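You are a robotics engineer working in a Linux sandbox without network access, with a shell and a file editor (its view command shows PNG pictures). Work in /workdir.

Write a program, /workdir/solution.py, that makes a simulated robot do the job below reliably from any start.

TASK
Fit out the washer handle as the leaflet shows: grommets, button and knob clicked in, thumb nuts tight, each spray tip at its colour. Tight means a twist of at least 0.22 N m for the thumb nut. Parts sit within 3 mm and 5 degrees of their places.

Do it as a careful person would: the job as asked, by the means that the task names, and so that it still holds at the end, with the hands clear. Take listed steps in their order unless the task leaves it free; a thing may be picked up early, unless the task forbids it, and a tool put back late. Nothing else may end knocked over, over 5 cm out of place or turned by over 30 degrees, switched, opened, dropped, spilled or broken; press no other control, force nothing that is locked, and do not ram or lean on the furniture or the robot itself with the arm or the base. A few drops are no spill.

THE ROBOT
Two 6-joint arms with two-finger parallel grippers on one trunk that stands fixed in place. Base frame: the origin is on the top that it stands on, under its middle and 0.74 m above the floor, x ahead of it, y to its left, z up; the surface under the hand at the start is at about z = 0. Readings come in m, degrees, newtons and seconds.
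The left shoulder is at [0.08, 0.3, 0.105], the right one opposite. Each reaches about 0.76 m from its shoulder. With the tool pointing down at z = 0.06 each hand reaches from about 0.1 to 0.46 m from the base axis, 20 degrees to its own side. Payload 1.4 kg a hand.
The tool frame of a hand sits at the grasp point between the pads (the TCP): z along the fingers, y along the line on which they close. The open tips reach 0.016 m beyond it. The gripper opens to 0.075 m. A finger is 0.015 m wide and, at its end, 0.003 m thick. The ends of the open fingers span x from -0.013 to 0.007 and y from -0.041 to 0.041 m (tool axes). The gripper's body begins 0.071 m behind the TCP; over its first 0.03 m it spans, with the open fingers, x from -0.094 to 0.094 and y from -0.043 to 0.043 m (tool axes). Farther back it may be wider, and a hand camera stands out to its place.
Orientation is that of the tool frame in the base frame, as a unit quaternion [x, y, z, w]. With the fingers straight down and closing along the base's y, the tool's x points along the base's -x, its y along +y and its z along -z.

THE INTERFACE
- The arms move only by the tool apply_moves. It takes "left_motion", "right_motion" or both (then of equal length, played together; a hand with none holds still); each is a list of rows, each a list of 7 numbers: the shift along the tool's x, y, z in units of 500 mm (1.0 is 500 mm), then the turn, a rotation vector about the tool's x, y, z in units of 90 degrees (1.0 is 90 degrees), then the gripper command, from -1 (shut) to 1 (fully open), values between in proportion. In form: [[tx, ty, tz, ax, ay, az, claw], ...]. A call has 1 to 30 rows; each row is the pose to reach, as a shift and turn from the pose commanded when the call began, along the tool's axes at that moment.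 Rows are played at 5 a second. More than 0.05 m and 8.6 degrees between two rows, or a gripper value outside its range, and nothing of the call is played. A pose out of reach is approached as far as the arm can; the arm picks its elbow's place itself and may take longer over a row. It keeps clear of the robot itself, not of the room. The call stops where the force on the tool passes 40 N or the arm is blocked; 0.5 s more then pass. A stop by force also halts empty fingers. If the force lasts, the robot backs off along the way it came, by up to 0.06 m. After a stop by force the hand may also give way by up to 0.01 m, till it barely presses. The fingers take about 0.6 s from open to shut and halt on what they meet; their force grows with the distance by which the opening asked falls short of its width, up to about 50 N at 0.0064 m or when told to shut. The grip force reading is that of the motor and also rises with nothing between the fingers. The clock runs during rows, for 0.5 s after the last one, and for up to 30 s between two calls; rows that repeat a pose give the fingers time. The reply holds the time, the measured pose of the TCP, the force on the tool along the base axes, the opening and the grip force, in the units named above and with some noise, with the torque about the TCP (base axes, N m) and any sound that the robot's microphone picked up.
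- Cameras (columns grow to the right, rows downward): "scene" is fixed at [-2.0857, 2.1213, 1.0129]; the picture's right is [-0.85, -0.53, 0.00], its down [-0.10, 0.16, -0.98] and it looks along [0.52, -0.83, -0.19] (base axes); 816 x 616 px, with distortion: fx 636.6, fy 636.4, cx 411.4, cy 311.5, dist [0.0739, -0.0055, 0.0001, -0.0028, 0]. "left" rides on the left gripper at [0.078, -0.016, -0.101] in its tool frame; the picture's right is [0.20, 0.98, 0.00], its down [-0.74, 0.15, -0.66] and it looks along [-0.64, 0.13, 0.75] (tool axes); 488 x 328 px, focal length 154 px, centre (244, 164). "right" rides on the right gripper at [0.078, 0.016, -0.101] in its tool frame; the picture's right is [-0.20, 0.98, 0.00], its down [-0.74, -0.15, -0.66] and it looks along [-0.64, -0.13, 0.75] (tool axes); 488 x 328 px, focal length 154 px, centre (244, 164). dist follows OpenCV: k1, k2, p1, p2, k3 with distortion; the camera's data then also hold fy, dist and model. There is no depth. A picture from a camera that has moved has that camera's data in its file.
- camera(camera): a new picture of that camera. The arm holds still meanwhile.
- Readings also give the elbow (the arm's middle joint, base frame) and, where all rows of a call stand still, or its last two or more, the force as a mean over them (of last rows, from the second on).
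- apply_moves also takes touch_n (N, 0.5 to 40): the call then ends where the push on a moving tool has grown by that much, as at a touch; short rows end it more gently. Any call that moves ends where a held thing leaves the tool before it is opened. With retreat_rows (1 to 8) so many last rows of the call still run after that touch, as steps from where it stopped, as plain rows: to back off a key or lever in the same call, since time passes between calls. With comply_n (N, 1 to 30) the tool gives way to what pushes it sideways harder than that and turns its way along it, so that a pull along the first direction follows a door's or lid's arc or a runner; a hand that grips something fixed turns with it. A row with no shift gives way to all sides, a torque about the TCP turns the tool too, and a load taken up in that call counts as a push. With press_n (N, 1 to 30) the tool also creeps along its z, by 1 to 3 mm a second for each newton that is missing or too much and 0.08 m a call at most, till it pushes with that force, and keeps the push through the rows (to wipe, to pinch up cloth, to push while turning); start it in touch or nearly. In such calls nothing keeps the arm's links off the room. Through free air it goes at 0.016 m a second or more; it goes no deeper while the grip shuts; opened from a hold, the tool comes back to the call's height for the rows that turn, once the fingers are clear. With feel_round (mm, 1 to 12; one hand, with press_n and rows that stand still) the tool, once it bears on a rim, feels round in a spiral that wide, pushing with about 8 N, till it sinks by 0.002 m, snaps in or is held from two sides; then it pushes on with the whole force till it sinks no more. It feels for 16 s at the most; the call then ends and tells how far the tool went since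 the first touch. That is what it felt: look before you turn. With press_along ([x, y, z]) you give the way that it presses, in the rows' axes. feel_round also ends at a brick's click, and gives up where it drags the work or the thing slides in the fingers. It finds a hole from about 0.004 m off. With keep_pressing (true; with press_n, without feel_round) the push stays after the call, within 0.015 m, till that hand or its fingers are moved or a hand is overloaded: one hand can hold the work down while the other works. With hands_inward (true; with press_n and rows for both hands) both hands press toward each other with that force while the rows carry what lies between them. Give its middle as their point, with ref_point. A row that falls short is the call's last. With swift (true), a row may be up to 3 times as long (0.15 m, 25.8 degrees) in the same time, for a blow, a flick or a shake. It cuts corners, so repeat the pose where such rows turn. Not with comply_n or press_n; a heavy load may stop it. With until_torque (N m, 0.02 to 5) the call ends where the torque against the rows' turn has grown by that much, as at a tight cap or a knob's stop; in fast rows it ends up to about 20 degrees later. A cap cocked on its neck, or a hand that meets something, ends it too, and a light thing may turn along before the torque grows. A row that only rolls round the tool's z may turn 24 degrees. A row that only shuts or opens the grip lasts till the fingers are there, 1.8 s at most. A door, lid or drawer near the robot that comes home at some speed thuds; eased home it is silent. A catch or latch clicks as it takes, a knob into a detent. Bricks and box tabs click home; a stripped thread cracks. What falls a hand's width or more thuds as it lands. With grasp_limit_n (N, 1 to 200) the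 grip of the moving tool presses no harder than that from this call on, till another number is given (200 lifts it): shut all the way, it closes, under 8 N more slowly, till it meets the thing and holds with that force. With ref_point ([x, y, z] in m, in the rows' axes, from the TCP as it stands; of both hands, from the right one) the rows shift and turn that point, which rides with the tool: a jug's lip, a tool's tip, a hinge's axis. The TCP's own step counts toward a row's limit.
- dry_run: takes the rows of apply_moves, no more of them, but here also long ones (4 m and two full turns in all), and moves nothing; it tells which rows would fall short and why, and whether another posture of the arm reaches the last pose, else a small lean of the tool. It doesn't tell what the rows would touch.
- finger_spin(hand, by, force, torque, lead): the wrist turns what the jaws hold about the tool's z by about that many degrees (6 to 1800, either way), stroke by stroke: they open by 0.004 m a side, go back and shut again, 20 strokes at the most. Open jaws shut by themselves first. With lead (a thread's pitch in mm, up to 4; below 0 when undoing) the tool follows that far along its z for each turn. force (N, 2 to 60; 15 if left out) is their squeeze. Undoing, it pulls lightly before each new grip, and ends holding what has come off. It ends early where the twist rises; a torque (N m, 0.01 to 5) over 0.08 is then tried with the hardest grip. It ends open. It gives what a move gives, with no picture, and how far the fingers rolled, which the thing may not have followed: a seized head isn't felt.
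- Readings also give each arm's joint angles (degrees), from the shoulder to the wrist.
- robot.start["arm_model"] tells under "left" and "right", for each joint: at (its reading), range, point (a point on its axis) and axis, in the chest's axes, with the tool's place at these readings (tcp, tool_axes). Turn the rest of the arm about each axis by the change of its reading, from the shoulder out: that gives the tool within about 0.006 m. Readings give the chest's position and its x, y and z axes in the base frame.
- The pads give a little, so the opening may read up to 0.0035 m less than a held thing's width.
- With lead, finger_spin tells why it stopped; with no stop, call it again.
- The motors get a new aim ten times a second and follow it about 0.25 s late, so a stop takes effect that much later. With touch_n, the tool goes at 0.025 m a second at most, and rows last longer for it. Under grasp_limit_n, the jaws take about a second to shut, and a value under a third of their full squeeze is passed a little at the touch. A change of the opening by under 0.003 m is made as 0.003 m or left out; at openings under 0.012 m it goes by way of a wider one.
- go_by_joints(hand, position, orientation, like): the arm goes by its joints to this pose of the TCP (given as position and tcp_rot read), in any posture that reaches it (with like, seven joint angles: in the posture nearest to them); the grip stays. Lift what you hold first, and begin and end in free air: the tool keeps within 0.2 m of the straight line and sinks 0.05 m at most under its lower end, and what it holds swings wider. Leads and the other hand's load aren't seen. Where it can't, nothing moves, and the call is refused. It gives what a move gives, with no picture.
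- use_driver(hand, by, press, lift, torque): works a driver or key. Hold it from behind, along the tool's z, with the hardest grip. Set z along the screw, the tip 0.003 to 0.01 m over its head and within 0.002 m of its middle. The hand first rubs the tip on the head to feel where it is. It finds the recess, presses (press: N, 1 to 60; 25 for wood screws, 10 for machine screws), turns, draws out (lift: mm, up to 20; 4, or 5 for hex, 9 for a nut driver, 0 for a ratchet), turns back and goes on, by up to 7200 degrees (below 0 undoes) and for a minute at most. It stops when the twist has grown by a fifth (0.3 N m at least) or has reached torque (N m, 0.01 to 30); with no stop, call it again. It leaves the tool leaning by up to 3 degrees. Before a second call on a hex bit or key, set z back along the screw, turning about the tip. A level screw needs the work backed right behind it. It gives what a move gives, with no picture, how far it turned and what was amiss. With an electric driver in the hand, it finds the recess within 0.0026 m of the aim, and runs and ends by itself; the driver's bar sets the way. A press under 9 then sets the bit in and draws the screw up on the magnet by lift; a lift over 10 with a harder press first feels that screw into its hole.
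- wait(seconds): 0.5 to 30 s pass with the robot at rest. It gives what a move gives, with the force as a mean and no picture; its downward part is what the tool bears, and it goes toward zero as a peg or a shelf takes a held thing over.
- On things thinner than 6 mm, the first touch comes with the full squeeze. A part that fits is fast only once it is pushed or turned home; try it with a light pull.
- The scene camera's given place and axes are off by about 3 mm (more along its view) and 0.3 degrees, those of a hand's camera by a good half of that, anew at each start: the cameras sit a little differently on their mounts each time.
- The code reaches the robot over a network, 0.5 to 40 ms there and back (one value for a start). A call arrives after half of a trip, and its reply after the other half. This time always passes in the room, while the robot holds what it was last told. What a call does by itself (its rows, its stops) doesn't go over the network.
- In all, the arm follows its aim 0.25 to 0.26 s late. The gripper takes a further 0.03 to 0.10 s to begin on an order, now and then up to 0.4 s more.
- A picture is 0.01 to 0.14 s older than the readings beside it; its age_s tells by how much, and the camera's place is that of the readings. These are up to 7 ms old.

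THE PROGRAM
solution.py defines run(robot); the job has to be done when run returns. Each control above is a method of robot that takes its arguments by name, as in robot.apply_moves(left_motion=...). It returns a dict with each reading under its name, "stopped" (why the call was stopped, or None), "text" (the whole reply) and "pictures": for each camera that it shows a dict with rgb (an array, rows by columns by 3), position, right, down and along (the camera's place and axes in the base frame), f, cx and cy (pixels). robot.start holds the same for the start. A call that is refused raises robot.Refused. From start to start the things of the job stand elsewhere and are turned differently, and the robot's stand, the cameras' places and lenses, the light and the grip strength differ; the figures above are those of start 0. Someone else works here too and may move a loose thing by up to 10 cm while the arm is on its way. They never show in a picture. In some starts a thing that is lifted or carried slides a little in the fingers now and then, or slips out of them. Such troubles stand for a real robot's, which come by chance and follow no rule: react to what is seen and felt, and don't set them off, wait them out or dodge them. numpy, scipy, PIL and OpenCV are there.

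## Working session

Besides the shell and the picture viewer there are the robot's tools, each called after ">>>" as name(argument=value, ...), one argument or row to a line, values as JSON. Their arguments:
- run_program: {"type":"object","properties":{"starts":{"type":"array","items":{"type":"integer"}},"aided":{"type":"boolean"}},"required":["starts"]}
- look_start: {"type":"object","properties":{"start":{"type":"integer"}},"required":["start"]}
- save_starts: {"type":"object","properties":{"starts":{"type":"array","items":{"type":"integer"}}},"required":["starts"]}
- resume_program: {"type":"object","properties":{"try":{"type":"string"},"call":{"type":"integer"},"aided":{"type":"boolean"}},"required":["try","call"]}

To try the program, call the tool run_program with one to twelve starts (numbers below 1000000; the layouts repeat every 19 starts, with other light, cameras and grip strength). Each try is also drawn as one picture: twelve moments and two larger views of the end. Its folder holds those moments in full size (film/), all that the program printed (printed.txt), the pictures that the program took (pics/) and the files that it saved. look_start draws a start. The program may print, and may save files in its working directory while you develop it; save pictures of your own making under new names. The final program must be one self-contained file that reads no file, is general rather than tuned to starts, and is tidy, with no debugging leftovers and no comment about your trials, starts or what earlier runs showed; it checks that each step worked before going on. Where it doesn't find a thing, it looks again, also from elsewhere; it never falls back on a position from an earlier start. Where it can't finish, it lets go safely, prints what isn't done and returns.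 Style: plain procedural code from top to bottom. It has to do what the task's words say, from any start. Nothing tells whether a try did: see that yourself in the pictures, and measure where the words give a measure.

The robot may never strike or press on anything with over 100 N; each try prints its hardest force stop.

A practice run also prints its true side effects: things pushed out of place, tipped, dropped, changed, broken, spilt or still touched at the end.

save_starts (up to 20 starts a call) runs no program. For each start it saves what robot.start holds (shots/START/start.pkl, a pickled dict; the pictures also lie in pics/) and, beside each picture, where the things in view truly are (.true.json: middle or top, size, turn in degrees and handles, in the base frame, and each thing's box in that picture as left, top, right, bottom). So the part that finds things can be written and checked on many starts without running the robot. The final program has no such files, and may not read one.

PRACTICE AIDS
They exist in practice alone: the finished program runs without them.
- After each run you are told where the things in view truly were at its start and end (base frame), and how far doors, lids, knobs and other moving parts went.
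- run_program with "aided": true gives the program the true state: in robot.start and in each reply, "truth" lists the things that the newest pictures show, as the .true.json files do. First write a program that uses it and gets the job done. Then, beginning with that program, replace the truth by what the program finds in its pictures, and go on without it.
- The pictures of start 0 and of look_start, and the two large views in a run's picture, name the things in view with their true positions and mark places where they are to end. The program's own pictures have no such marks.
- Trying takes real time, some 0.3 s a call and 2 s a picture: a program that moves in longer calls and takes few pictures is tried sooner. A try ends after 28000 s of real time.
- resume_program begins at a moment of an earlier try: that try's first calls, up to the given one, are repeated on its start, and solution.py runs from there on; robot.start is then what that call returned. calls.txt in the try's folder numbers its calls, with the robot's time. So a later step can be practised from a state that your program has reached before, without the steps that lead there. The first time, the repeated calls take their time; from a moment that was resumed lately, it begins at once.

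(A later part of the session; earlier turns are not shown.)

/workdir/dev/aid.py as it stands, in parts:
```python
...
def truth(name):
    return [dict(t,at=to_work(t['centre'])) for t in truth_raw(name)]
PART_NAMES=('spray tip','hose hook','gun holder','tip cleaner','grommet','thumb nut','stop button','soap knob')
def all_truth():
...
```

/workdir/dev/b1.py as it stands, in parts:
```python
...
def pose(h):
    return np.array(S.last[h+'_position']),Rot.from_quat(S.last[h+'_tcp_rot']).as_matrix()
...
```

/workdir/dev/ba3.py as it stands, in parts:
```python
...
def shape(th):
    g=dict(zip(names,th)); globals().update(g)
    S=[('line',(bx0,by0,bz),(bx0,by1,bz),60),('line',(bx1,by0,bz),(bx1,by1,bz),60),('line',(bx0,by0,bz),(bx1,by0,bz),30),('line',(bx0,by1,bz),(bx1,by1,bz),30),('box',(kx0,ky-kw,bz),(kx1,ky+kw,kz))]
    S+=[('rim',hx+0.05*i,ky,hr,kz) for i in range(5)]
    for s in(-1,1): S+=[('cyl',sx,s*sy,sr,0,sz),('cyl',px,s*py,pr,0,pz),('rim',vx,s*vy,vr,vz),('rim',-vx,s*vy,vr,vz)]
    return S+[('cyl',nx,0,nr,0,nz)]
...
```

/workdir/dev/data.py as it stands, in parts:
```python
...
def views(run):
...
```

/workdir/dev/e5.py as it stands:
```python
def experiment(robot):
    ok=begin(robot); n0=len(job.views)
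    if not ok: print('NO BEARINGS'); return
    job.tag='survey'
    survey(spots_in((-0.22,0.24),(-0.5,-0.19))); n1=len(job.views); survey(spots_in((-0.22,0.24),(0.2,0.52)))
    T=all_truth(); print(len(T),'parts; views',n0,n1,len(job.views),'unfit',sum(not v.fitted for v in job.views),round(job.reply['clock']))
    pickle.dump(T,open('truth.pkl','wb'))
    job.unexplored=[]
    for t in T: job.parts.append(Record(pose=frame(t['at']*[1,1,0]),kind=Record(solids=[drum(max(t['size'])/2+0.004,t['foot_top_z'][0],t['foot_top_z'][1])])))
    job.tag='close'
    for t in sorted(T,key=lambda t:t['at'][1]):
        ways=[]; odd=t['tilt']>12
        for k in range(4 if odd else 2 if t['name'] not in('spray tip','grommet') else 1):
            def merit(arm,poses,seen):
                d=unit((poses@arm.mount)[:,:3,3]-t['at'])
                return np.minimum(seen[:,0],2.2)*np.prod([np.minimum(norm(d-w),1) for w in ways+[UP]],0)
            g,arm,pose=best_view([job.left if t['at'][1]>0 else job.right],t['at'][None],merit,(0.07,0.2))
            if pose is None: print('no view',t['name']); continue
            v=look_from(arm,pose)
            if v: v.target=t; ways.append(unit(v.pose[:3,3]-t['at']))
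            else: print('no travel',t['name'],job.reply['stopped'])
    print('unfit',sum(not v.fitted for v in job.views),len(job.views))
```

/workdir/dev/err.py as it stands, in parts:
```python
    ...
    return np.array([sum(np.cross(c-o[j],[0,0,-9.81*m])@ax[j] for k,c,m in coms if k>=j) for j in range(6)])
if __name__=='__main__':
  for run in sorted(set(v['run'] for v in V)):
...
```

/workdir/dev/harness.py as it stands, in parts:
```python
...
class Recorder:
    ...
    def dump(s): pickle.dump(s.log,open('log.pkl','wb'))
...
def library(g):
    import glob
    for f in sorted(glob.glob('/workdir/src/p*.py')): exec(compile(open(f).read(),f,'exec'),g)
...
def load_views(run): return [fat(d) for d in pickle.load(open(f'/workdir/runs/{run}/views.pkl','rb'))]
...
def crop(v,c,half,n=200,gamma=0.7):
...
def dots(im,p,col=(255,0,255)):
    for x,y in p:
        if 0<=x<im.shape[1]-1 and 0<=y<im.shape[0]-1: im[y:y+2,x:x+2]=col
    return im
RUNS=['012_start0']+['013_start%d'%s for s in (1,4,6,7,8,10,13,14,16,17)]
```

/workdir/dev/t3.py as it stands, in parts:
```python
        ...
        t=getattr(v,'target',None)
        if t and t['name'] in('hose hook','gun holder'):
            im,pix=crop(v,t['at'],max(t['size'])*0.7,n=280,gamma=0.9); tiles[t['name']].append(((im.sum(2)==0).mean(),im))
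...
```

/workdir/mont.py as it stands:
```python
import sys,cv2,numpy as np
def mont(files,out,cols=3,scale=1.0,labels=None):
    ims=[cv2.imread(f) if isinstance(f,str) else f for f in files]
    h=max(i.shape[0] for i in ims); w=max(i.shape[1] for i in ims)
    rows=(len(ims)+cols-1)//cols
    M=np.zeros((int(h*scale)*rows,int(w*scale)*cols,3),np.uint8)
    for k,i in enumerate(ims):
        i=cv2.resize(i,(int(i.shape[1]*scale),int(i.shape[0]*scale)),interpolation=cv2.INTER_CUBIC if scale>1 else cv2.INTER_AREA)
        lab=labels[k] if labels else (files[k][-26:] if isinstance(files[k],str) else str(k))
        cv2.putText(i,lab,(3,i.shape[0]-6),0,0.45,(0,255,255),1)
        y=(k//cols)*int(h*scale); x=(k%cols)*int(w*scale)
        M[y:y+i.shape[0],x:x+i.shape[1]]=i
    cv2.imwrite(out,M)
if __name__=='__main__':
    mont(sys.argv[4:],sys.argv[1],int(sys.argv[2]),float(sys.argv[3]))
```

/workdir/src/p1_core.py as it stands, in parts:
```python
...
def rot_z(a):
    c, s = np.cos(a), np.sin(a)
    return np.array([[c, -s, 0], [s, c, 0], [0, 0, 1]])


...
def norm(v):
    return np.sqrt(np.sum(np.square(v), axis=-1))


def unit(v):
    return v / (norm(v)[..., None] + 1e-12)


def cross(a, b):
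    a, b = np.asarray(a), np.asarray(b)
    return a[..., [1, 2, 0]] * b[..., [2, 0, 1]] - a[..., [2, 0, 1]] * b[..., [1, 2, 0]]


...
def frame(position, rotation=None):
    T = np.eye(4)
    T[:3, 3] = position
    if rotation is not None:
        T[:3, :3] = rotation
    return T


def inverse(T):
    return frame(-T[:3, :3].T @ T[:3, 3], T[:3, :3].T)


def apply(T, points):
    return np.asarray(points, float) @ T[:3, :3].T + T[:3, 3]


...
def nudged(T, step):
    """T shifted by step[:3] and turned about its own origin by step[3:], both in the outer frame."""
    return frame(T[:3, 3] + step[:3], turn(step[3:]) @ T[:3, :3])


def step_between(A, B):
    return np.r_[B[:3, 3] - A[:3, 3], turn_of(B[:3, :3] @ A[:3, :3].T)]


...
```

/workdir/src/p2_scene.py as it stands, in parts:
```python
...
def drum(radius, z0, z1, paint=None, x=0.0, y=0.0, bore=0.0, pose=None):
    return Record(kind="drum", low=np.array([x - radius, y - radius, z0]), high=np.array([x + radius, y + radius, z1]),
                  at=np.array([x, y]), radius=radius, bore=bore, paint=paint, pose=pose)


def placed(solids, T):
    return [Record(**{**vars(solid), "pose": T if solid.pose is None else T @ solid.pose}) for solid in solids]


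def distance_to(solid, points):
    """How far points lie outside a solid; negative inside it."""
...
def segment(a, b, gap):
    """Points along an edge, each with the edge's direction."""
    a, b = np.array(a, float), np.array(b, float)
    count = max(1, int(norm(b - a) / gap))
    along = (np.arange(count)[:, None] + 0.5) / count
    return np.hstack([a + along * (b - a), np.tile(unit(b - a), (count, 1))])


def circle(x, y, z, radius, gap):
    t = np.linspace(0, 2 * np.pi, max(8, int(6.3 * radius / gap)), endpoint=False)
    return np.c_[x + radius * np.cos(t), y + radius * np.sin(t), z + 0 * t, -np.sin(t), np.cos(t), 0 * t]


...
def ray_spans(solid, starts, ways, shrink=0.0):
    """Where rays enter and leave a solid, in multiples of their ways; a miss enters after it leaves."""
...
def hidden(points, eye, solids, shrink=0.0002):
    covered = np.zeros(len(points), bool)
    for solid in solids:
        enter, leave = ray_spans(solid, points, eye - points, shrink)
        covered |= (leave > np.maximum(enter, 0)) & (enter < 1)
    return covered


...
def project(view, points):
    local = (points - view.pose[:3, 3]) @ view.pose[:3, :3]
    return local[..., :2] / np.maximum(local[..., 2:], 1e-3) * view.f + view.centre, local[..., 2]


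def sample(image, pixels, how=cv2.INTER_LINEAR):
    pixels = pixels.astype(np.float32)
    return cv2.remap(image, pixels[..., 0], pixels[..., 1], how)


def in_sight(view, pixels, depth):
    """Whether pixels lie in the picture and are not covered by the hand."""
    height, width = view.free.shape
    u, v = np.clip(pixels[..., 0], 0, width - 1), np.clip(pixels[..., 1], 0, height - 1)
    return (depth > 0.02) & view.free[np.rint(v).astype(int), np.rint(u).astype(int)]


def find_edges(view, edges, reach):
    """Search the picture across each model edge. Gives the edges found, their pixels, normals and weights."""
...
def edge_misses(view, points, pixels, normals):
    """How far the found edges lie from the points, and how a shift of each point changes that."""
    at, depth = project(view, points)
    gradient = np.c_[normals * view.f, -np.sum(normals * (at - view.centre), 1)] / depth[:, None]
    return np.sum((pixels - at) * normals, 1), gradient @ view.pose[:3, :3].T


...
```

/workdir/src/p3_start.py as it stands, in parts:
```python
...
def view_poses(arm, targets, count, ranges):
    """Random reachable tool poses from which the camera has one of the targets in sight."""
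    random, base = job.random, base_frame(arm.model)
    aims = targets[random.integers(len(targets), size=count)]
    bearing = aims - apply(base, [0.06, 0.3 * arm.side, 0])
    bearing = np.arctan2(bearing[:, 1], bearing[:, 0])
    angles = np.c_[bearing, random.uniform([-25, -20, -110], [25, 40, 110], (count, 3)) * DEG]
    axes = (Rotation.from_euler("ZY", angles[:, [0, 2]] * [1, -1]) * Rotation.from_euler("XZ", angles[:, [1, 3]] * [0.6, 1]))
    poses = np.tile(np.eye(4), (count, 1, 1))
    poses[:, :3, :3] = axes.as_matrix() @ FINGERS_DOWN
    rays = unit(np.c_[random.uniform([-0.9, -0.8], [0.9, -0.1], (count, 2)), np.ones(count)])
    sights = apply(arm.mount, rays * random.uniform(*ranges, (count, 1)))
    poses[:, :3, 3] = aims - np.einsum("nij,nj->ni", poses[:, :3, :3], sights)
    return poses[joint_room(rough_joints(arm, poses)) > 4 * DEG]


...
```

View /tmp/m.png

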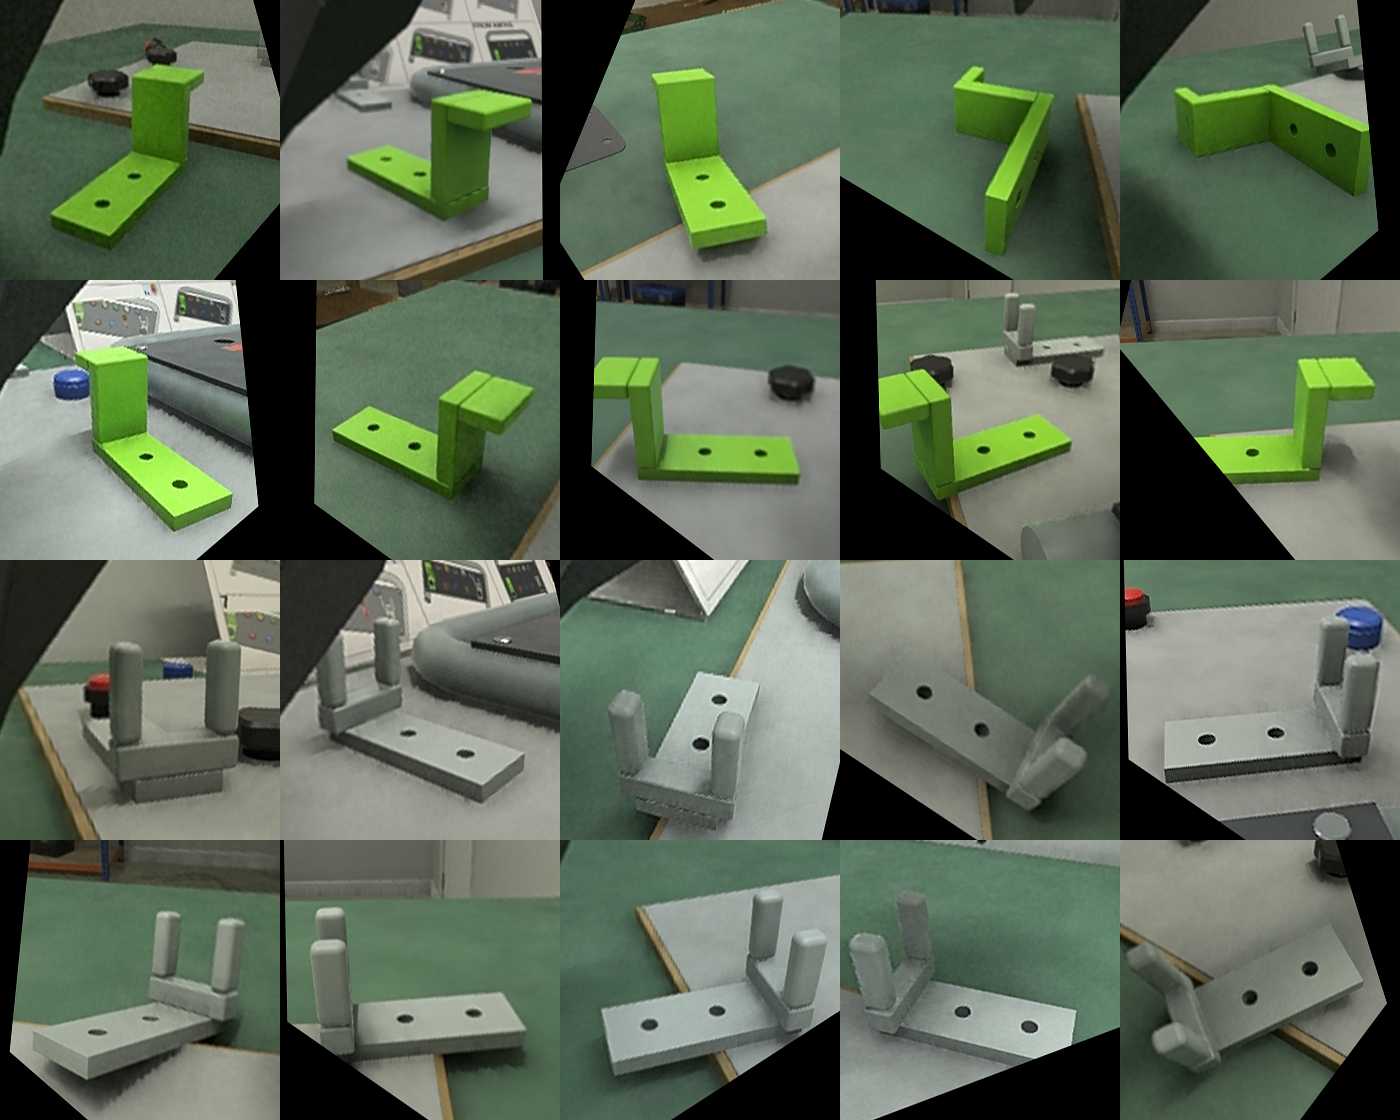

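```bash
cd /workdir; cat > src/p4_parts.py <<'E'
# ---------------------------------------------------------------- the parts' shapes

PAINTS = TIP_COLOURS + ["orange", "lime", "black", "grey", "brass", "steel", "hole", "other"]
RED, YELLOW, GREEN, WHITE, BLUE, ORANGE, LIME, BLACK, GREY, BRASS, STEEL, HOLE, OTHER = range(len(PAINTS))


def faced(edges, left, right, paints, sharp):
    """Edges with the normals and paints of the faces to their left and right, and whether they show as creases."""
    columns = [np.broadcast_to(column, (len(edges), np.shape(column)[-1])) for column in (left, right, paints, [sharp])]
    return np.hstack([edges] + columns)


def lathe(profile, lobes=0.0, sides=36):
    """The edges of a turned body. The profile runs from bottom to top as (radius, height, paint above) in mm."""
    angles = np.arange(sides) * 2 * np.pi / sides
    rings = []
    for radius, height, _ in profile:
        radius = radius - lobes * (radius > 12) * (1 - np.cos(6 * angles)) / 2
        rings.append(np.c_[radius * np.cos(angles), radius * np.sin(angles), height + 0 * angles] / 1000)
    normals = [unit(cross(np.roll(a + b, -1, 0) - a - b, np.roll(b - a, -1, 0) + b - a) * 1e6)
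               for a, b in zip(rings, rings[1:])]
    edges = []
    for k, (a, b) in enumerate(zip(rings, rings[1:])):
        paint = profile[k][2]
        for share in segment([0, 0, 0], [1, 0, 0], 0.0022 / norm(b - a)[0])[:, 0]:
            if abs(b - a)[0, 2] > 0.0012:
                edges.append(faced(np.c_[a + share * (b - a), unit(b - a)], np.roll(normals[k], 1, 0), normals[k],
                                   [paint, paint], 0))
        if k:
            chord = np.roll(a, -1, 0) - a
            ring = faced(np.c_[a + chord / 2, unit(chord)], normals[k], normals[k - 1], [paint, profile[k - 1][2]],
                         paint != profile[k - 1][2])
            edges.append(ring[::max(1, int(0.0022 / norm(chord).mean()))])
    return np.vstack(edges)


def block_edges(blocks, rounding):
    """The edges of a body made of boxes, without those where two boxes join flush."""
    edges = []
    for block, inset in zip(blocks, rounding):
        for k, i, j in itertools.product(range(3), (-1, 1), (-1, 1)):
            along, left, right = np.eye(3)[k], i * np.eye(3)[(k + 1) % 3], j * np.eye(3)[(k + 2) % 3]
            along, half = along * -i * j, (block.high - block.low) / 2
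            middle = block.low + half + (left + right) * (half - inset)
            line_ = segment(middle - along * (half - 0.001), middle + along * (half - 0.001), 0.0035)
            outside = [line_[:, :3] + (a * (inset + 0.0005) - b * 0.0005) for a, b in ((left, right), (right, left))]
            free = np.all([distance_to(other, points) > 0 for other in blocks for points in outside], 0)
            edges.append(faced(line_[free], left, right, [block.paint] * 2, inset < 0.0005))
    return np.vstack(edges)


def turned_kind(name, profile, lobes=0.0):
    steps = [(a, b) for a, b in zip(profile, profile[1:]) if b[1] - a[1] > 0.9]
    solids = [drum((a[0] + b[0] - lobes * (a[0] > 12)) / 2000, a[1] / 1000, b[1] / 1000, a[2]) for a, b in steps]
    edges = lathe(profile, lobes)
    skin = np.vstack([circle(0, 0, z / 1000, r / 1000, 0.007)[:, :3] for r, z, _ in profile if r > 2.5])
    height = profile[-1][1] / 1000
    return Record(name=name, solids=solids, edges=edges, skin=skin, height=height, middle=height / 2 * UP,
                  radius=max(r for r, _, _ in profile) / 1000, turns=6 if lobes else 0)


def bracket_kind(name, blocks, rounding, holes, bore):
    top, paint = blocks[0].high[2], blocks[0].paint
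    edges = [block_edges(blocks, rounding)]
    for x in holes:
        edges.append(faced(circle(x, 0, top, bore, 0.0018), UP, UP, [HOLE, paint], 1))
        edges.append(faced(circle(x, 0, 0, bore, 0.0018), -UP, -UP, [paint, HOLE], 1))
    skin = np.array([corner for block in blocks for corner in itertools.product(*zip(block.low, block.high))])
    skin = np.vstack([skin, edges[0][::5, :3]])
    low, high = skin.min(0), skin.max(0)
    return Record(name=name, solids=blocks, edges=np.vstack(edges), skin=skin, height=high[2], middle=(low + high) / 2,
                  radius=norm((high - low)[:2]) / 2, turns=1)


def outline(view, kind, pose, covers=()):
    """A part's edges as a camera would see them, with the paints to their left and right."""
    eye = apply(inverse(pose), view.pose[:3, 3])
    rays = unit(eye - kind.edges[:, :3])
    facing = np.sum(kind.edges[:, 6:12].reshape(-1, 2, 3) * rays[:, None], -1)
    front = facing > 0
    keep = (front[:, 0] != front[:, 1]) | ((facing > 0.22).all(1) & (kind.edges[:, 14] > 0))
    edges, front, rays = kind.edges[keep], front[keep], rays[keep]
    beside = edges[:, :3] + unit(cross(rays, edges[:, 3:6])) * np.where(front[:, :1], -0.0007, 0.0007)
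    nearest, behind = np.full(len(edges), np.inf), np.full(len(edges), OTHER)
    for solid in kind.solids:
        enter, leave = ray_spans(solid, beside, -rays, 0.0003)
        first = (leave > enter) & (enter < nearest)
        nearest, behind = np.where(first, enter, nearest), np.where(first, solid.paint, behind)
    paints = np.where(front, edges[:, 12:14], behind[:, None]).astype(int)
    points = apply(pose, edges[:, :3])
    keep = (nearest > -0.004) & ((paints[:, 0] != paints[:, 1]) | (edges[:, 14] > 0))
    keep &= norm(cross(rays, edges[:, 3:6])) > 0.3
    keep[keep] = ~hidden(points[keep], view.pose[:3, 3], covers, 0.0006)
    return edges[keep, :6], paints[keep]
E
cd dev; cat > shape.py <<'E'
from harness import *; library(globals())
from scipy.optimize import least_squares
def mm(*a): return [x/1000 for x in a]
def tip(p): return turned_kind('tip',[(0,0,BRASS),(p['rs0'],0,BRASS),(p['rs'],3,BRASS),(p['rs'],p['zs'],RED),(p['r0'],p['zs'],RED),(p['r1'],p['zs']+3,RED),(p['r2'],p['z2'],RED),(p['r3'],p['H'],RED),(p['rd'],p['H'],STEEL),(0,p['H'],0)])
def cleaner(p): return turned_kind('c',[(0,0,STEEL),(p['rs'],0,STEEL),(p['rs'],p['zs'],ORANGE),(p['r0'],p['zs'],ORANGE),(p['r1'],p['zs']+3,ORANGE),(p['r1'],p['z2'],ORANGE),(p['r3'],p['H'],ORANGE),(0,p['H'],0)])
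def grommet(p): return turned_kind('g',[(0,0,HOLE),(p['rb'],0,BLACK),(p['rs0'],0,BLACK),(p['rs'],2.5,BLACK),(p['rs'],p['zs'],BLACK),(p['r0'],p['zs'],BLACK),(p['r1'],p['H']-2,BLACK),(p['r3'],p['H'],BLACK),(p['rb'],p['H'],HOLE),(0,p['H'],0)])
def nut(p): return turned_kind('n',[(0,0,HOLE),(3,0,BLACK),(p['rs'],0,BLACK),(p['rs'],p['zs'],BLACK),(p['r0'],p['zs'],BLACK),(p['r1'],p['zs']+2.5,BLACK),(p['r1'],p['H']-3,BLACK),(p['r3'],p['H'],BLACK),(0,p['H'],0)],p['lobes'])
def button(p): return turned_kind('b',[(0,0,BLACK),(p['rs0'],0,BLACK),(p['rs'],2.5,BLACK),(p['rs'],p['zs'],BLACK),(p['r0'],p['zs'],BLACK),(p['r0'],p['z2'],BLACK),(p['rc'],p['z2'],RED),(p['rc'],p['z3'],RED),(6,p['H'],RED),(0,p['H'],0)])
def knob(p): return turned_kind('k',[(0,0,HOLE),(p['rb'],0,BLUE),(p['r0'],0,BLUE),(p['r1'],p['z2'],BLUE),(p['r3'],p['H'],BLUE),(0,p['H'],0)])
def hook(p): return bracket_kind('h',[box(*mm(p['x0'],p['x1'],-p['w'],p['w'],0,p['t']),LIME),box(*mm(p['xw'],p['x1'],-p['w2'],p['w2'],p['t'],p['H']),LIME),box(*mm(p['x1'],p['xl'],-p['w2'],p['w2'],p['zl'],p['H']),LIME)],[0,0.0002,0.0002],[0,p['xp']/1000],p['rb']/1000)
def holder(p): return bracket_kind('o',[box(*mm(p['x0'],p['x1'],-p['w'],p['w'],0,p['t']),GREY),box(*mm(p['xw'],p['x1'],-p['w2'],p['w2'],p['t'],p['zc']),GREY)]+[box(*mm(p['xw'],p['x1'],*sorted([s*p['w3'],s*p['w2']]),p['zc'],p['H']),GREY) for s in(-1,1)],[0,0.0002,0.0008,0.0008],[0,p['xp']/1000],p['rb']/1000)
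M={'spray tip':(tip,dict(rs0=4.5,rs=5,zs=16,r0=9.5,r1=10.5,r2=10.5,z2=28,r3=9,H=34,rd=3)),
'tip cleaner':(cleaner,dict(rs=3,zs=16,r0=7,r1=7.5,z2=38,r3=5,H=42)),
'grommet':(grommet,dict(rb=5.5,rs0=8.5,rs=9.3,zs=8,r0=13.5,r1=13.5,r3=13,H=15)),
'thumb nut':(nut,dict(rs=9.5,zs=6,r0=16,r1=17,r3=15,H=18,lobes=2.5)),
'stop button':(button,dict(rs0=9.5,rs=10,zs=12,r0=13.5,z2=20,rc=11,z3=23,H=24)),
'soap knob':(knob,dict(rb=3.5,r0=15,r1=15,z2=15,r3=13,H=18)),
'hose hook':(hook,dict(x0=-18,x1=64,w=16,t=7,xw=54,w2=15.5,H=55,xl=84,zl=48,xp=32,rb=3.5)),
'gun holder':(holder,dict(x0=-18,x1=64,w=16,t=7,xw=54,w2=22,w3=12,zc=17,H=52,xp=32,rb=3.5))}
def measure(v,kind,T,reach):
    e,paints=outline(v,kind,T,FIXTURE); W=np.c_[apply(T,e[:,:3]),e[:,3:6]@T[:3,:3].T,np.zeros((len(e),3))]
    W[paints[:,0]==HOLE,6:]=-0.577; W[paints[:,1]==HOLE,6:]=0.577
    k,px,n,w=find_edges(v,W,reach); return e[k],px,n,w
def fit(views,kind,T,reaches=(5,3,2,1.5)):
    T0=T
    for r in reaches:
        ms=[measure(v,kind,T,r) for v in views]
        for _ in range(3):
            P=np.diag(np.r_[0.005,0.005,0.001,[1*DEG]*2,20*DEG]**-2.); H=P.copy(); g=P@step_between(T,T0); hits=tot=0
            for v,(e,px,n,w) in zip(views,ms):
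                p=apply(T,e[:,:3]); m,G=edge_misses(v,p,px,n); J=np.c_[G,cross(p-T[:3,3],G)]; ww=w/(1+(m/(0.3*r))**2)/0.5**2
                H+=J.T@(J*ww[:,None]); g+=J.T@(ww*m); hits+=((abs(m)<0.7)&(w>0)).sum(); tot+=len(m)
            T=nudged(T,np.linalg.solve(H,g))
    return T,hits/max(tot,1)
if __name__=='__main__':
  DATA={r:load_views(r) for r in RUNS}; out={}
  for name in sys.argv[1:] or M:
    make,p=M[name]; kind=make(p); obs=[]
    for run,V in DATA.items():
        groups={}
        for v in V:
            t=getattr(v,'target',None)
            if t and t['name']==name and t['tilt']<2: groups.setdefault(tuple(t['centre']),[t]).append(v)
        for t,*views in groups.values():
            h=views[0].handle[0]['yaw']+90; yaws={0:[0],6:np.arange(0,60,15),1:t['yaw']-h+np.array([90,270,0,180])}[kind.turns]
            c=[fit(views,kind,frame(t['at']*[1,1,0]+[0,0,t['foot_top_z'][0]],rot_z(y*DEG))@frame(-kind.middle*[1,1,0])) for y in yaws]
            T,s=max(c,key=lambda a:a[1])
            if s>0.5:
                for v in views: obs.append([v,T])
    keys=list(p); x0=np.array([p[k] for k in keys],float); x=x0.copy()
    for it in range(8):
        kind=make(dict(zip(keys,x))); Hs=np.eye(len(x))/1.5**2; gs=Hs@(x0-x); sh=[]
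        alts=[make(dict(zip(keys,x+0.01*np.eye(len(x))[i]))) for i in range(len(x))]
        D=np.zeros((len(kind.edges),len(x),3))
        from scipy.spatial import cKDTree
        for i,a in enumerate(alts):
            d,j=cKDTree(a.edges[:,:6]*[1,1,1,.01,.01,.01]).query(kind.edges[:,:6]*[1,1,1,.01,.01,.01]); D[:,i]=np.where(norm(a.edges[j,:3]-kind.edges[:,:3])[:,None]<5e-5,(a.edges[j,:3]-kind.edges[:,:3])/0.01,0)
        tree=cKDTree(kind.edges[:,:6])
        for o in obs:
            v,T=o; T,s=fit([v],kind,T,(2,1.5)); o[1]=T; sh.append(s); e,px,n,w=measure(v,kind,T,2)
            if len(e)<10: continue
            P=apply(T,e[:,:3]); m,G=edge_misses(v,P,px,n); ww=w/(1+(m/0.6)**2)/0.5**2
            A=np.einsum('nij,nj->ni',D[tree.query(e)[1]]@T[:3,:3].T,G); B=np.c_[G,cross(P-T[:3,3],G)]
            Bi=np.linalg.inv(B.T@(B*ww[:,None])+np.diag(np.r_[0.002,0.002,0.0007,[0.5*DEG]*2,20*DEG]**-2.)); C=A.T@(B*ww[:,None])
            Hs+=A.T@(A*ww[:,None])-C@Bi@C.T; gs+=A.T@(ww*m)-C@Bi@(B.T@(ww*m))
        x+=np.linalg.solve(Hs,gs)
    print(name,len(obs),'share',np.mean(sh).round(2),{k:f'{a:.1f}±{s:.1f}' for k,a,s in zip(keys,x,np.sqrt(np.diag(np.linalg.inv(Hs))))})
    tiles=[]
    for v,T in obs[::max(1,len(obs)//7)][:7]:
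        im,pix=crop(v,apply(T,kind.middle),max(kind.radius,kind.height/2)*1.35+0.003,n=200); e,_=outline(v,kind,T,FIXTURE); tiles.append(dots(im,pix(apply(T,e[:,:3]))))
    out[name]=np.hstack(tiles+[tiles[0]*0]*(7-len(tiles)))
  cv2.imwrite('/tmp/m.png',np.vstack(list(out.values())))
E
time python shape.py
```

```text
spray tip 47 share 0.94 {'rs0': '5.3±0.1', 'rs': '5.5±0.0', 'zs': '15.0±0.1', 'r0': '10.1±0.0', 'r1': '10.2±0.0', 'r2': '10.2±0.0', 'z2': '27.6±0.2', 'r3': '8.7±0.0', 'H': '32.8±0.1', 'rd': '2.8±0.0'}
tip cleaner 19 share 0.91 {'rs': '3.0±0.0', 'zs': '17.7±0.1', 'r0': '7.3±0.0', 'r1': '7.4±0.0', 'z2': '37.9±0.1', 'r3': '5.0±0.1', 'H': '42.1±0.1'}
grommet 48 share 0.94 {'rb': '5.8±0.0', 'rs0': '9.7±0.1', 'rs': '11.2±0.1', 'zs': '6.4±0.1', 'r0': '13.4±0.0', 'r1': '13.5±0.0', 'r3': '13.5±0.0', 'H': '13.1±0.1'}
thumb nut 40 share 0.91 {'rs': '9.9±0.1', 'zs': '6.9±0.1', 'r0': '17.0±0.0', 'r1': '17.1±0.0', 'r3': '13.8±0.1', 'H': '18.5±0.1', 'lobes': '2.7±0.0'}
stop button 12 share 0.92 {'rs0': '9.9±0.1', 'rs': '10.1±0.1', 'zs': '9.8±0.3', 'r0': '13.5±0.0', 'z2': '18.5±0.2', 'rc': '10.5±0.0', 'z3': '21.6±0.2', 'H': '24.0±1.5'}
soap knob 16 share 0.97 {'rb': '3.5±1.5', 'r0': '14.8±0.0', 'r1': '14.6±0.0', 'z2': '15.5±0.1', 'r3': '13.7±0.1', 'H': '16.7±0.1'}
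hose hook 18 share 0.94 {'x0': '-17.9±0.1', 'x1': '63.6±0.1', 'w': '15.8±0.0', 't': '7.6±0.0', 'xw': '53.9±0.1', 'w2': '15.7±0.0', 'H': '54.4±0.1', 'xl': '83.6±0.1', 'zl': '47.2±0.1', 'xp': '29.9±0.1', 'rb': '3.5±0.0'}
gun holder 20 share 0.97 {'x0': '-17.9±0.1', 'x1': '63.6±0.1', 'w': '15.8±0.0', 't': '7.7±0.1', 'xw': '51.7±0.1', 'w2': '21.4±0.1', 'w3': '12.0±1.5', 'zc': '18.9±0.1', 'H': '52.0±1.5', 'xp': '29.8±0.1', 'rb': '3.5±0.0'}
real	0m12.168s
user	0m11.676s
sys	0m0.663s
```

View /tmp/m.png

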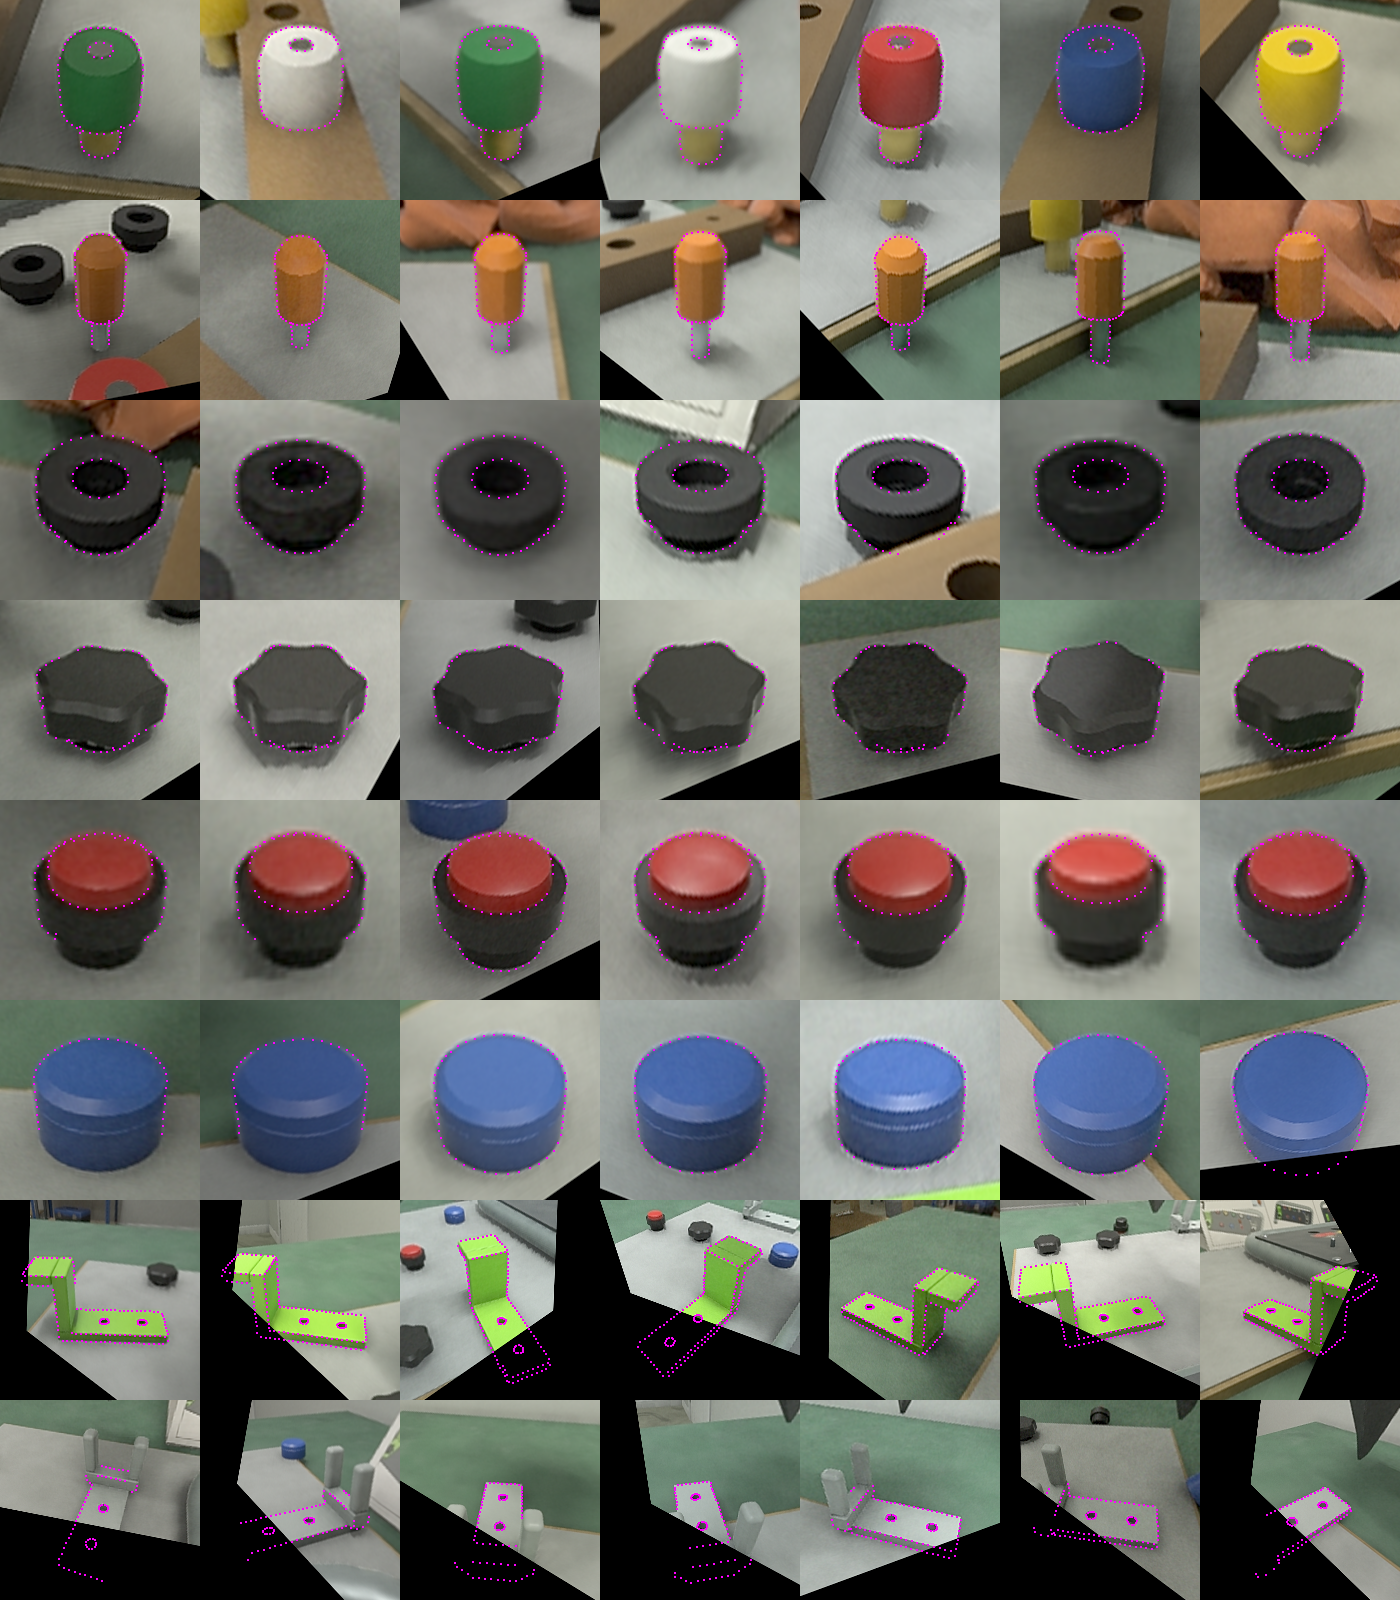

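```bash
cd /workdir; python - <<'E'
import re
s=open('src/p4_parts.py').read()
s=s.replace('''def block_edges(blocks, rounding):
    """The edges of a body made of boxes, without those where two boxes join flush."""
    edges = []
    for block, inset in zip(blocks, rounding):''','''def block_edges(blocks):
    """The edges of a body made of boxes, without those where two boxes join flush."""
    edges = []
    for n, block in enumerate(blocks):''')
s=s.replace("middle = block.low + half + (left + right) * (half - inset)","middle = block.low + half + (left + right) * half")
s=s.replace("outside = [line_[:, :3] + (a * (inset + 0.0005) - b * 0.0005) for a, b in ((left, right), (right, left))]","outside = [row[:, :3] + 0.0005 * (a - b) for a, b in ((left, right), (right, left))]")
s=s.replace("line_ = segment","row = segment").replace("faced(line_[free], left, right, [block.paint] * 2, inset < 0.0005)","faced(row[free], left, right, [block.paint] * 2, n < 2)")
s=s.replace("def bracket_kind(name, blocks, rounding, holes, bore):","def bracket_kind(name, blocks, holes, bore):").replace("block_edges(blocks, rounding)","block_edges(blocks)")
open('src/p4_parts.py','w').write(s)
s=open('dev/shape.py').read()
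s=s.replace(",[0,0.0002,0.0002],",",").replace(",[0,0.0002,0.0008,0.0008],",",")
s=s.replace("for s in(-1,1)],[0,p","for s in(-1,1)],[0,p").replace("[box(*mm(p['xw'],p['x1'],*sorted([s*p['w3'],s*p['w2']])","[box(*mm(p['xa'],p['xb'],*sorted([s*p['w3'],s*p['w4']])").replace("xw=54,w2=22,w3=12,zc=17,H=52,xp=32","xw=52,xa=53,xb=63,w4=21,w2=21.5,w3=12,zc=19,H=52,xp=30").replace("zl=48,xp=32","zl=47,xp=30")
s=s.replace("    tiles=[]\n","    pickle.dump([(v.run,v.idx,T) for v,T in obs],open('/tmp/obs_%s.pkl'%name,'wb')); tiles=[]\n").replace("; out={}\n","; out={}\n  for r,V in DATA.items():\n    for i,v in enumerate(V): v.run,v.idx=r,i\n")
s=s.replace("e,paints=outline(v,kind,T,FIXTURE)","e,paints=outline(v,kind,T,FIXTURE[1:])")
s=s.replace("Hs=np.eye(len(x))/1.5**2;","Hs=np.diag([1e4 if k=='H' and name!='gun holder' else 1/1.5**2 for k in keys]);").replace("0.002,0.002,0.0007,","0.002,0.002,0.003,")
open('dev/shape.py','w').write(s)
E
cd dev; python shape.py; cat > col.py <<'E'
from shape import *
DATA={r:load_views(r) for r in RUNS}
S={}
def add(k,v,P): 
    p,d=project(v,P); ok=in_sight(v,p,d)
    if ok.any(): S.setdefault(k,[]).append(sample(v.image,p[ok][None])[0]/v.white)
g=np.array([(x,y,BOARD_Z) for x in np.arange(-0.13,0.17,0.01) for y in np.arange(-0.42,0.42,0.01) if abs(y)>0.22])
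for run,V in DATA.items():
    mats={'left':[],'right':[]}
    for v in V:
        p,d=project(v,g); k=in_sight(v,p,d)&~hidden(g,v.pose[:3,3],FIXTURE)
        if k.sum()>100: mats[v.name].append(np.median(sample(v.image,p[k][None])[0],0))
    for v in V: v.white=np.median(mats[v.name],0)
    T=pickle.load(open(f'/workdir/runs/{run}/truth.pkl','rb')); cov=[drum(max(t['size'])/2+0.003,0,t['foot_top_z'][1]+0.003,x=t['at'][0],y=t['at'][1]) for t in T]+BACKDROP
    rg=np.random.default_rng(0)
    for v in V:
        if not v.fitted or getattr(v,'tag','')!='survey': continue
        for k,lo,hi in [('mat',(-.13,.22,.012),(.17,.42,.012)),('mat',(-.13,-.42,.012),(.17,-.22,.012)),('bench',(-.3,.45,0),(.3,.6,0)),('bench',(-.3,-.6,0),(.2,-.45,0)),('bench',(-.25,-.2,0),(-.15,.2,0)),('rack',(-.12,-.329,.032),(.16,-.327,.032)),('rack',(-.12,-.325,.015),(.16,-.325,.03)),('rack',(-.12,-.355,.015),(.16,-.355,.03)),('panel',(-.02,-.17,.0462),(0.0,.17,.0462))]:
            P=rg.uniform(lo,hi,(40,3)); add(k,v,P[~hidden(P,v.pose[:3,3],FIXTURE+cov)]) if (~hidden(P,v.pose[:3,3],FIXTURE+cov)).any() else 0
for name,(make,p) in M.items():
    kind=make(p)
    for run,i,T in pickle.load(open('/tmp/obs_%s.pkl'%name,'rb')):
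        v=DATA[run][i]; eye=v.pose[:3,3]; P=apply(T,rg.uniform(kind.skin.min(0),kind.skin.max(0),(500,3))); best=np.full(500,9.); pa=np.full(500,-1); inner=np.zeros(500,bool)
        for s in placed(kind.solids,T):
            a,b=ray_spans(s,np.tile(eye,(500,1)),P-eye,-0.001); a2,b2=ray_spans(s,np.tile(eye,(500,1)),P-eye,0.0013); f=(b>a)&(a<best); best[f]=a[f]; pa[f]=s.paint; inner[f]=(b2>a2)[f]
        ok=inner&~hidden(eye+(P-eye)*best[:,None],eye,FIXTURE[1:])
        for q in set(pa[ok]):
            k=PAINTS[q]
            if name=='spray tip' and q==RED:
                pp,d=project(v,P[ok&(pa==q)]); c=np.median(sample(v.image,pp[None])[0],0); k=TIP_COLOURS[np.argmin(norm(unit(LABEL_COLOURS*1.)-unit(c)))]
            add(k,v,P[ok&(pa==q)])
S={k:np.vstack(a) for k,a in S.items()}; pickle.dump(S,open('/tmp/S.pkl','wb'))
im=np.full((700,1400,3),255,'u1')
cols={'red':(0,0,255),'yellow':(0,220,220),'green':(0,160,0),'white':(255,180,255),'blue':(255,0,0),'orange':(0,128,255),'lime':(0,255,120),'black':(0,0,0),'grey':(255,255,0),'brass':(100,170,170),'steel':(200,0,200),'mat':(160,160,160),'bench':(90,110,60),'rack':(40,70,130),'panel':(90,0,90)}
for k,c in S.items():
    c=c+0.03; m=c.mean(1); F=np.c_[(c[:,0]-c[:,1])/m,((c[:,0]+c[:,1])/2-c[:,2])/m,np.log(m)]
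    print(k,len(c),np.percentile(F,[3,50,97],axis=0).T.round(2).tolist())
    for f in F[rg.integers(len(F),size=900)]:
        cv2.circle(im,(int(300+f[0]*190),int(420-f[1]*230)),1,cols[k],-1)
        if norm(f[:2])<0.3: cv2.circle(im,(int(1050+f[1]*1100),int(200-f[2]*200)),1,cols[k],-1)
cv2.imwrite('/tmp/m.png',im)
E
python col.py
```

```text
spray tip 47 share 0.93 {'rs0': '4.4±0.1', 'rs': '5.5±0.0', 'zs': '16.2±0.1', 'r0': '10.1±0.0', 'r1': '10.2±0.0', 'r2': '10.2±0.0', 'z2': '28.8±0.1', 'r3': '8.7±0.0', 'H': '34.0±0.0', 'rd': '2.8±0.0'}
tip cleaner 19 share 0.91 {'rs': '3.0±0.0', 'zs': '17.5±0.1', 'r0': '7.3±0.0', 'r1': '7.4±0.0', 'z2': '37.9±0.1', 'r3': '5.0±0.1', 'H': '42.0±0.0'}
grommet 48 share 0.94 {'rb': '5.9±0.0', 'rs0': '8.1±0.1', 'rs': '10.2±0.0', 'zs': '8.1±0.1', 'r0': '13.5±0.0', 'r1': '13.6±0.0', 'r3': '13.6±0.0', 'H': '15.0±0.0'}
thumb nut 40 share 0.9 {'rs': '10.1±0.1', 'zs': '6.6±0.1', 'r0': '16.9±0.1', 'r1': '17.1±0.0', 'r3': '13.8±0.1', 'H': '18.0±0.0', 'lobes': '2.7±0.0'}
stop button 12 share 0.94 {'rs0': '10.2±0.1', 'rs': '10.5±0.1', 'zs': '9.4±0.1', 'r0': '13.7±0.1', 'z2': '17.9±0.1', 'rc': '10.6±0.1', 'z3': '21.3±0.1', 'H': '24.0±0.0'}
soap knob 16 share 0.97 {'rb': '3.5±1.5', 'r0': '15.1±0.1', 'r1': '14.9±0.1', 'z2': '16.1±0.1', 'r3': '12.9±0.2', 'H': '18.0±0.0'}
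hose hook 18 share 0.96 {'x0': '-18.2±0.1', 'x1': '64.5±0.1', 'w': '16.1±0.0', 't': '7.7±0.0', 'xw': '54.9±0.1', 'w2': '15.7±0.0', 'H': '55.0±0.0', 'xl': '84.0±1.5', 'zl': '47.0±1.5', 'xp': '30.3±0.1', 'rb': '3.5±0.0'}
gun holder 20 share 0.96 {'x0': '-18.0±0.1', 'x1': '63.7±0.2', 'w': '15.9±0.1', 't': '7.8±0.1', 'xw': '52.1±0.2', 'xa': '53.0±1.5', 'xb': '63.0±1.5', 'w4': '21.0±1.5', 'w2': '21.3±0.1', 'w3': '12.0±1.5', 'zc': '18.9±0.1', 'H': '52.0±1.5', 'xp': '29.9±0.1', 'rb': '3.6±0.0'}
mat 2767 [[-0.03, -0.0, 0.02], [-0.04, -0.01, 0.02], [-0.37, 0.05, 0.27]]
bench 4036 [[-0.31, -0.26, -0.01], [-0.02, 0.04, 0.07], [-0.99, -0.45, -0.14]]
rack 3019 [[0.06, 0.21, 0.32], [0.1, 0.32, 0.5], [-1.57, -0.48, -0.0]]
panel 706 [[-0.06, -0.03, 0.0], [-0.08, -0.06, -0.03], [-0.66, -0.46, -0.29]]
green 2003 [[-1.15, -0.98, -0.36], [0.12, 0.27, 0.34], [-1.49, -1.12, -0.31]]
brass 545 [[-0.24, 0.16, 1.4], [0.58, 0.61, 0.81], [-1.35, -0.4, -0.18]]
white 1931 [[-0.01, 0.02, 0.05], [-0.02, 0.02, 0.08], [-0.5, -0.0, 0.59]]
red 3540 [[0.67, 1.29, 1.59], [0.33, 0.7, 0.91], [-1.16, -0.69, -0.12]]
yellow 2054 [[0.18, 0.27, 0.35], [0.7, 1.1, 1.28], [-0.73, -0.36, 0.18]]
blue 7644 [[-0.33, -0.26, -0.14], [-1.03, -0.91, -0.59], [-1.23, -0.62, -0.17]]
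steel 356 [[-0.39, -0.06, 0.0], [-0.08, -0.05, 0.2], [-1.3, -0.48, -0.07]]
orange 4097 [[0.67, 0.8, 0.93], [0.73, 0.96, 1.13], [-1.16, -0.67, -0.06]]
black 26584 [[-0.1, 0.0, 0.17], [-0.07, 0.01, 0.2], [-3.01, -1.33, -0.78]]
lime 3839 [[-0.82, -0.53, -0.38], [0.58, 0.81, 1.12], [-1.14, -0.39, 0.18]]
grey 3480 [[-0.06, -0.03, -0.01], [-0.04, -0.01, 0.03], [-0.88, -0.06, 0.19]]
```

View /tmp/m.png

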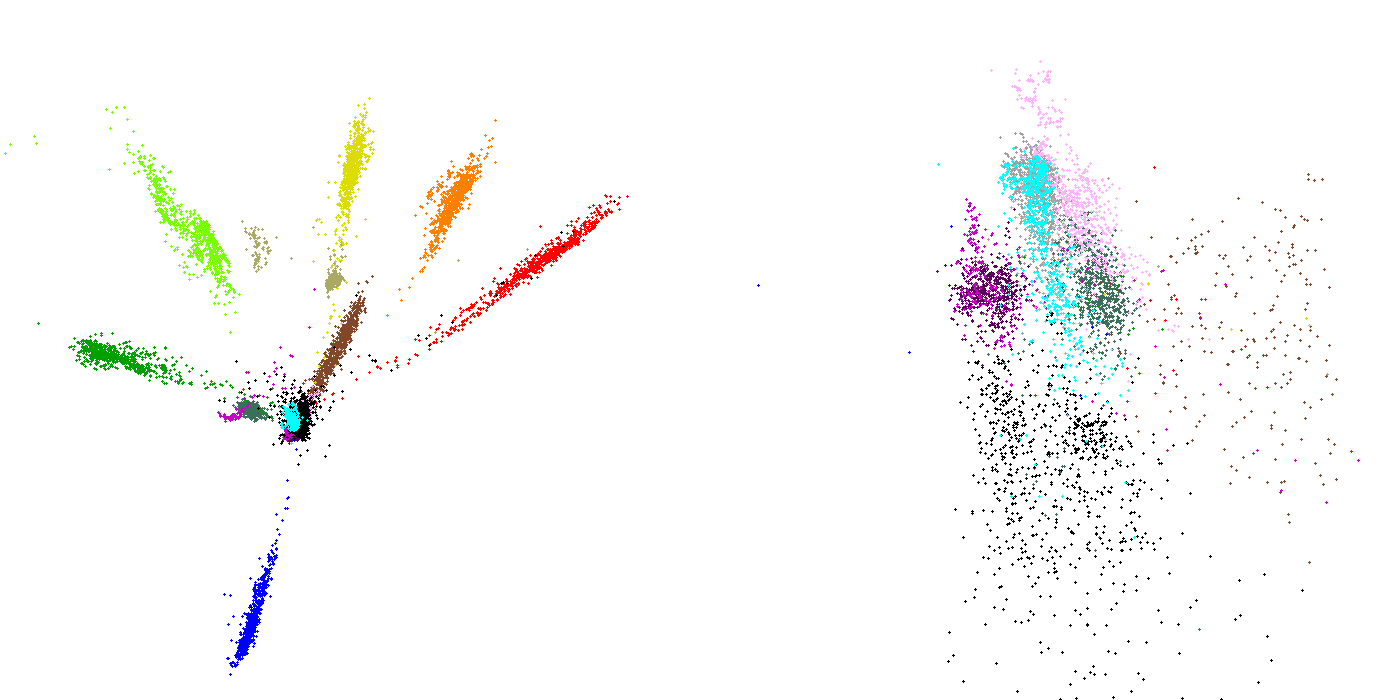

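```bash
cd /workdir; sed -i 's/along, half = along \* -i \* j,/along, half = along * i * j,/' src/p4_parts.py; cd dev; python shape.py 'hose hook' 'gun holder'; cat > studs.py <<'E'
from shape import *
tiles=[]
for run in RUNS:
    for v in load_views(run):
        if not v.fitted: continue
        for c in [(-0.046,0.145,0.054),(-0.046,-0.145,0.054),(-0.04,0,0.05)]:
            c=np.array(c); p,d=project(v,c+np.array([[0,0,0],[0.025,0,0],[-0.025,0,0.015]]))
            if in_sight(v,p,d).all(): tiles.append((c[1]==0,np.sqrt(d[0]*norm(c-v.pose[:3,3])),v,c))
tiles.sort(key=lambda t:t[:2]); T=[t for t in tiles if not t[0]][:12]+[t for t in tiles if t[0]][:6]; ims=[]
for _,d,v,c in T:
    im,pix=crop(v,c,0.03 if c[1] else 0.016,n=240,gamma=0.8)
    for s in POSTS: dots(im,pix(np.vstack([circle(*s.at,z,s.radius,0.003)[:,:3] for z in (s.low[2],s.high[2])])))
    ims.append(im)
mont(ims,'/tmp/m.png',6,labels=[str(t[1].round(2)) for t in T])
E
python studs.py
```

```text
hose hook 18 share 0.96 {'x0': '-18.2±0.1', 'x1': '64.4±0.1', 'w': '16.1±0.0', 't': '7.7±0.0', 'xw': '54.9±0.1', 'w2': '15.7±0.0', 'H': '55.0±0.0', 'xl': '84.6±0.2', 'zl': '48.0±0.1', 'xp': '30.3±0.1', 'rb': '3.5±0.0'}
gun holder 20 share 0.94 {'x0': '-18.0±0.1', 'x1': '63.9±0.2', 'w': '16.0±0.1', 't': '7.8±0.1', 'xw': '52.2±0.2', 'xa': '52.8±0.2', 'xb': '62.9±0.2', 'w4': '21.2±0.1', 'w2': '21.3±0.1', 'w3': '13.6±0.1', 'zc': '18.8±0.1', 'H': '51.1±0.2', 'xp': '29.9±0.1', 'rb': '3.6±0.0'}
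```

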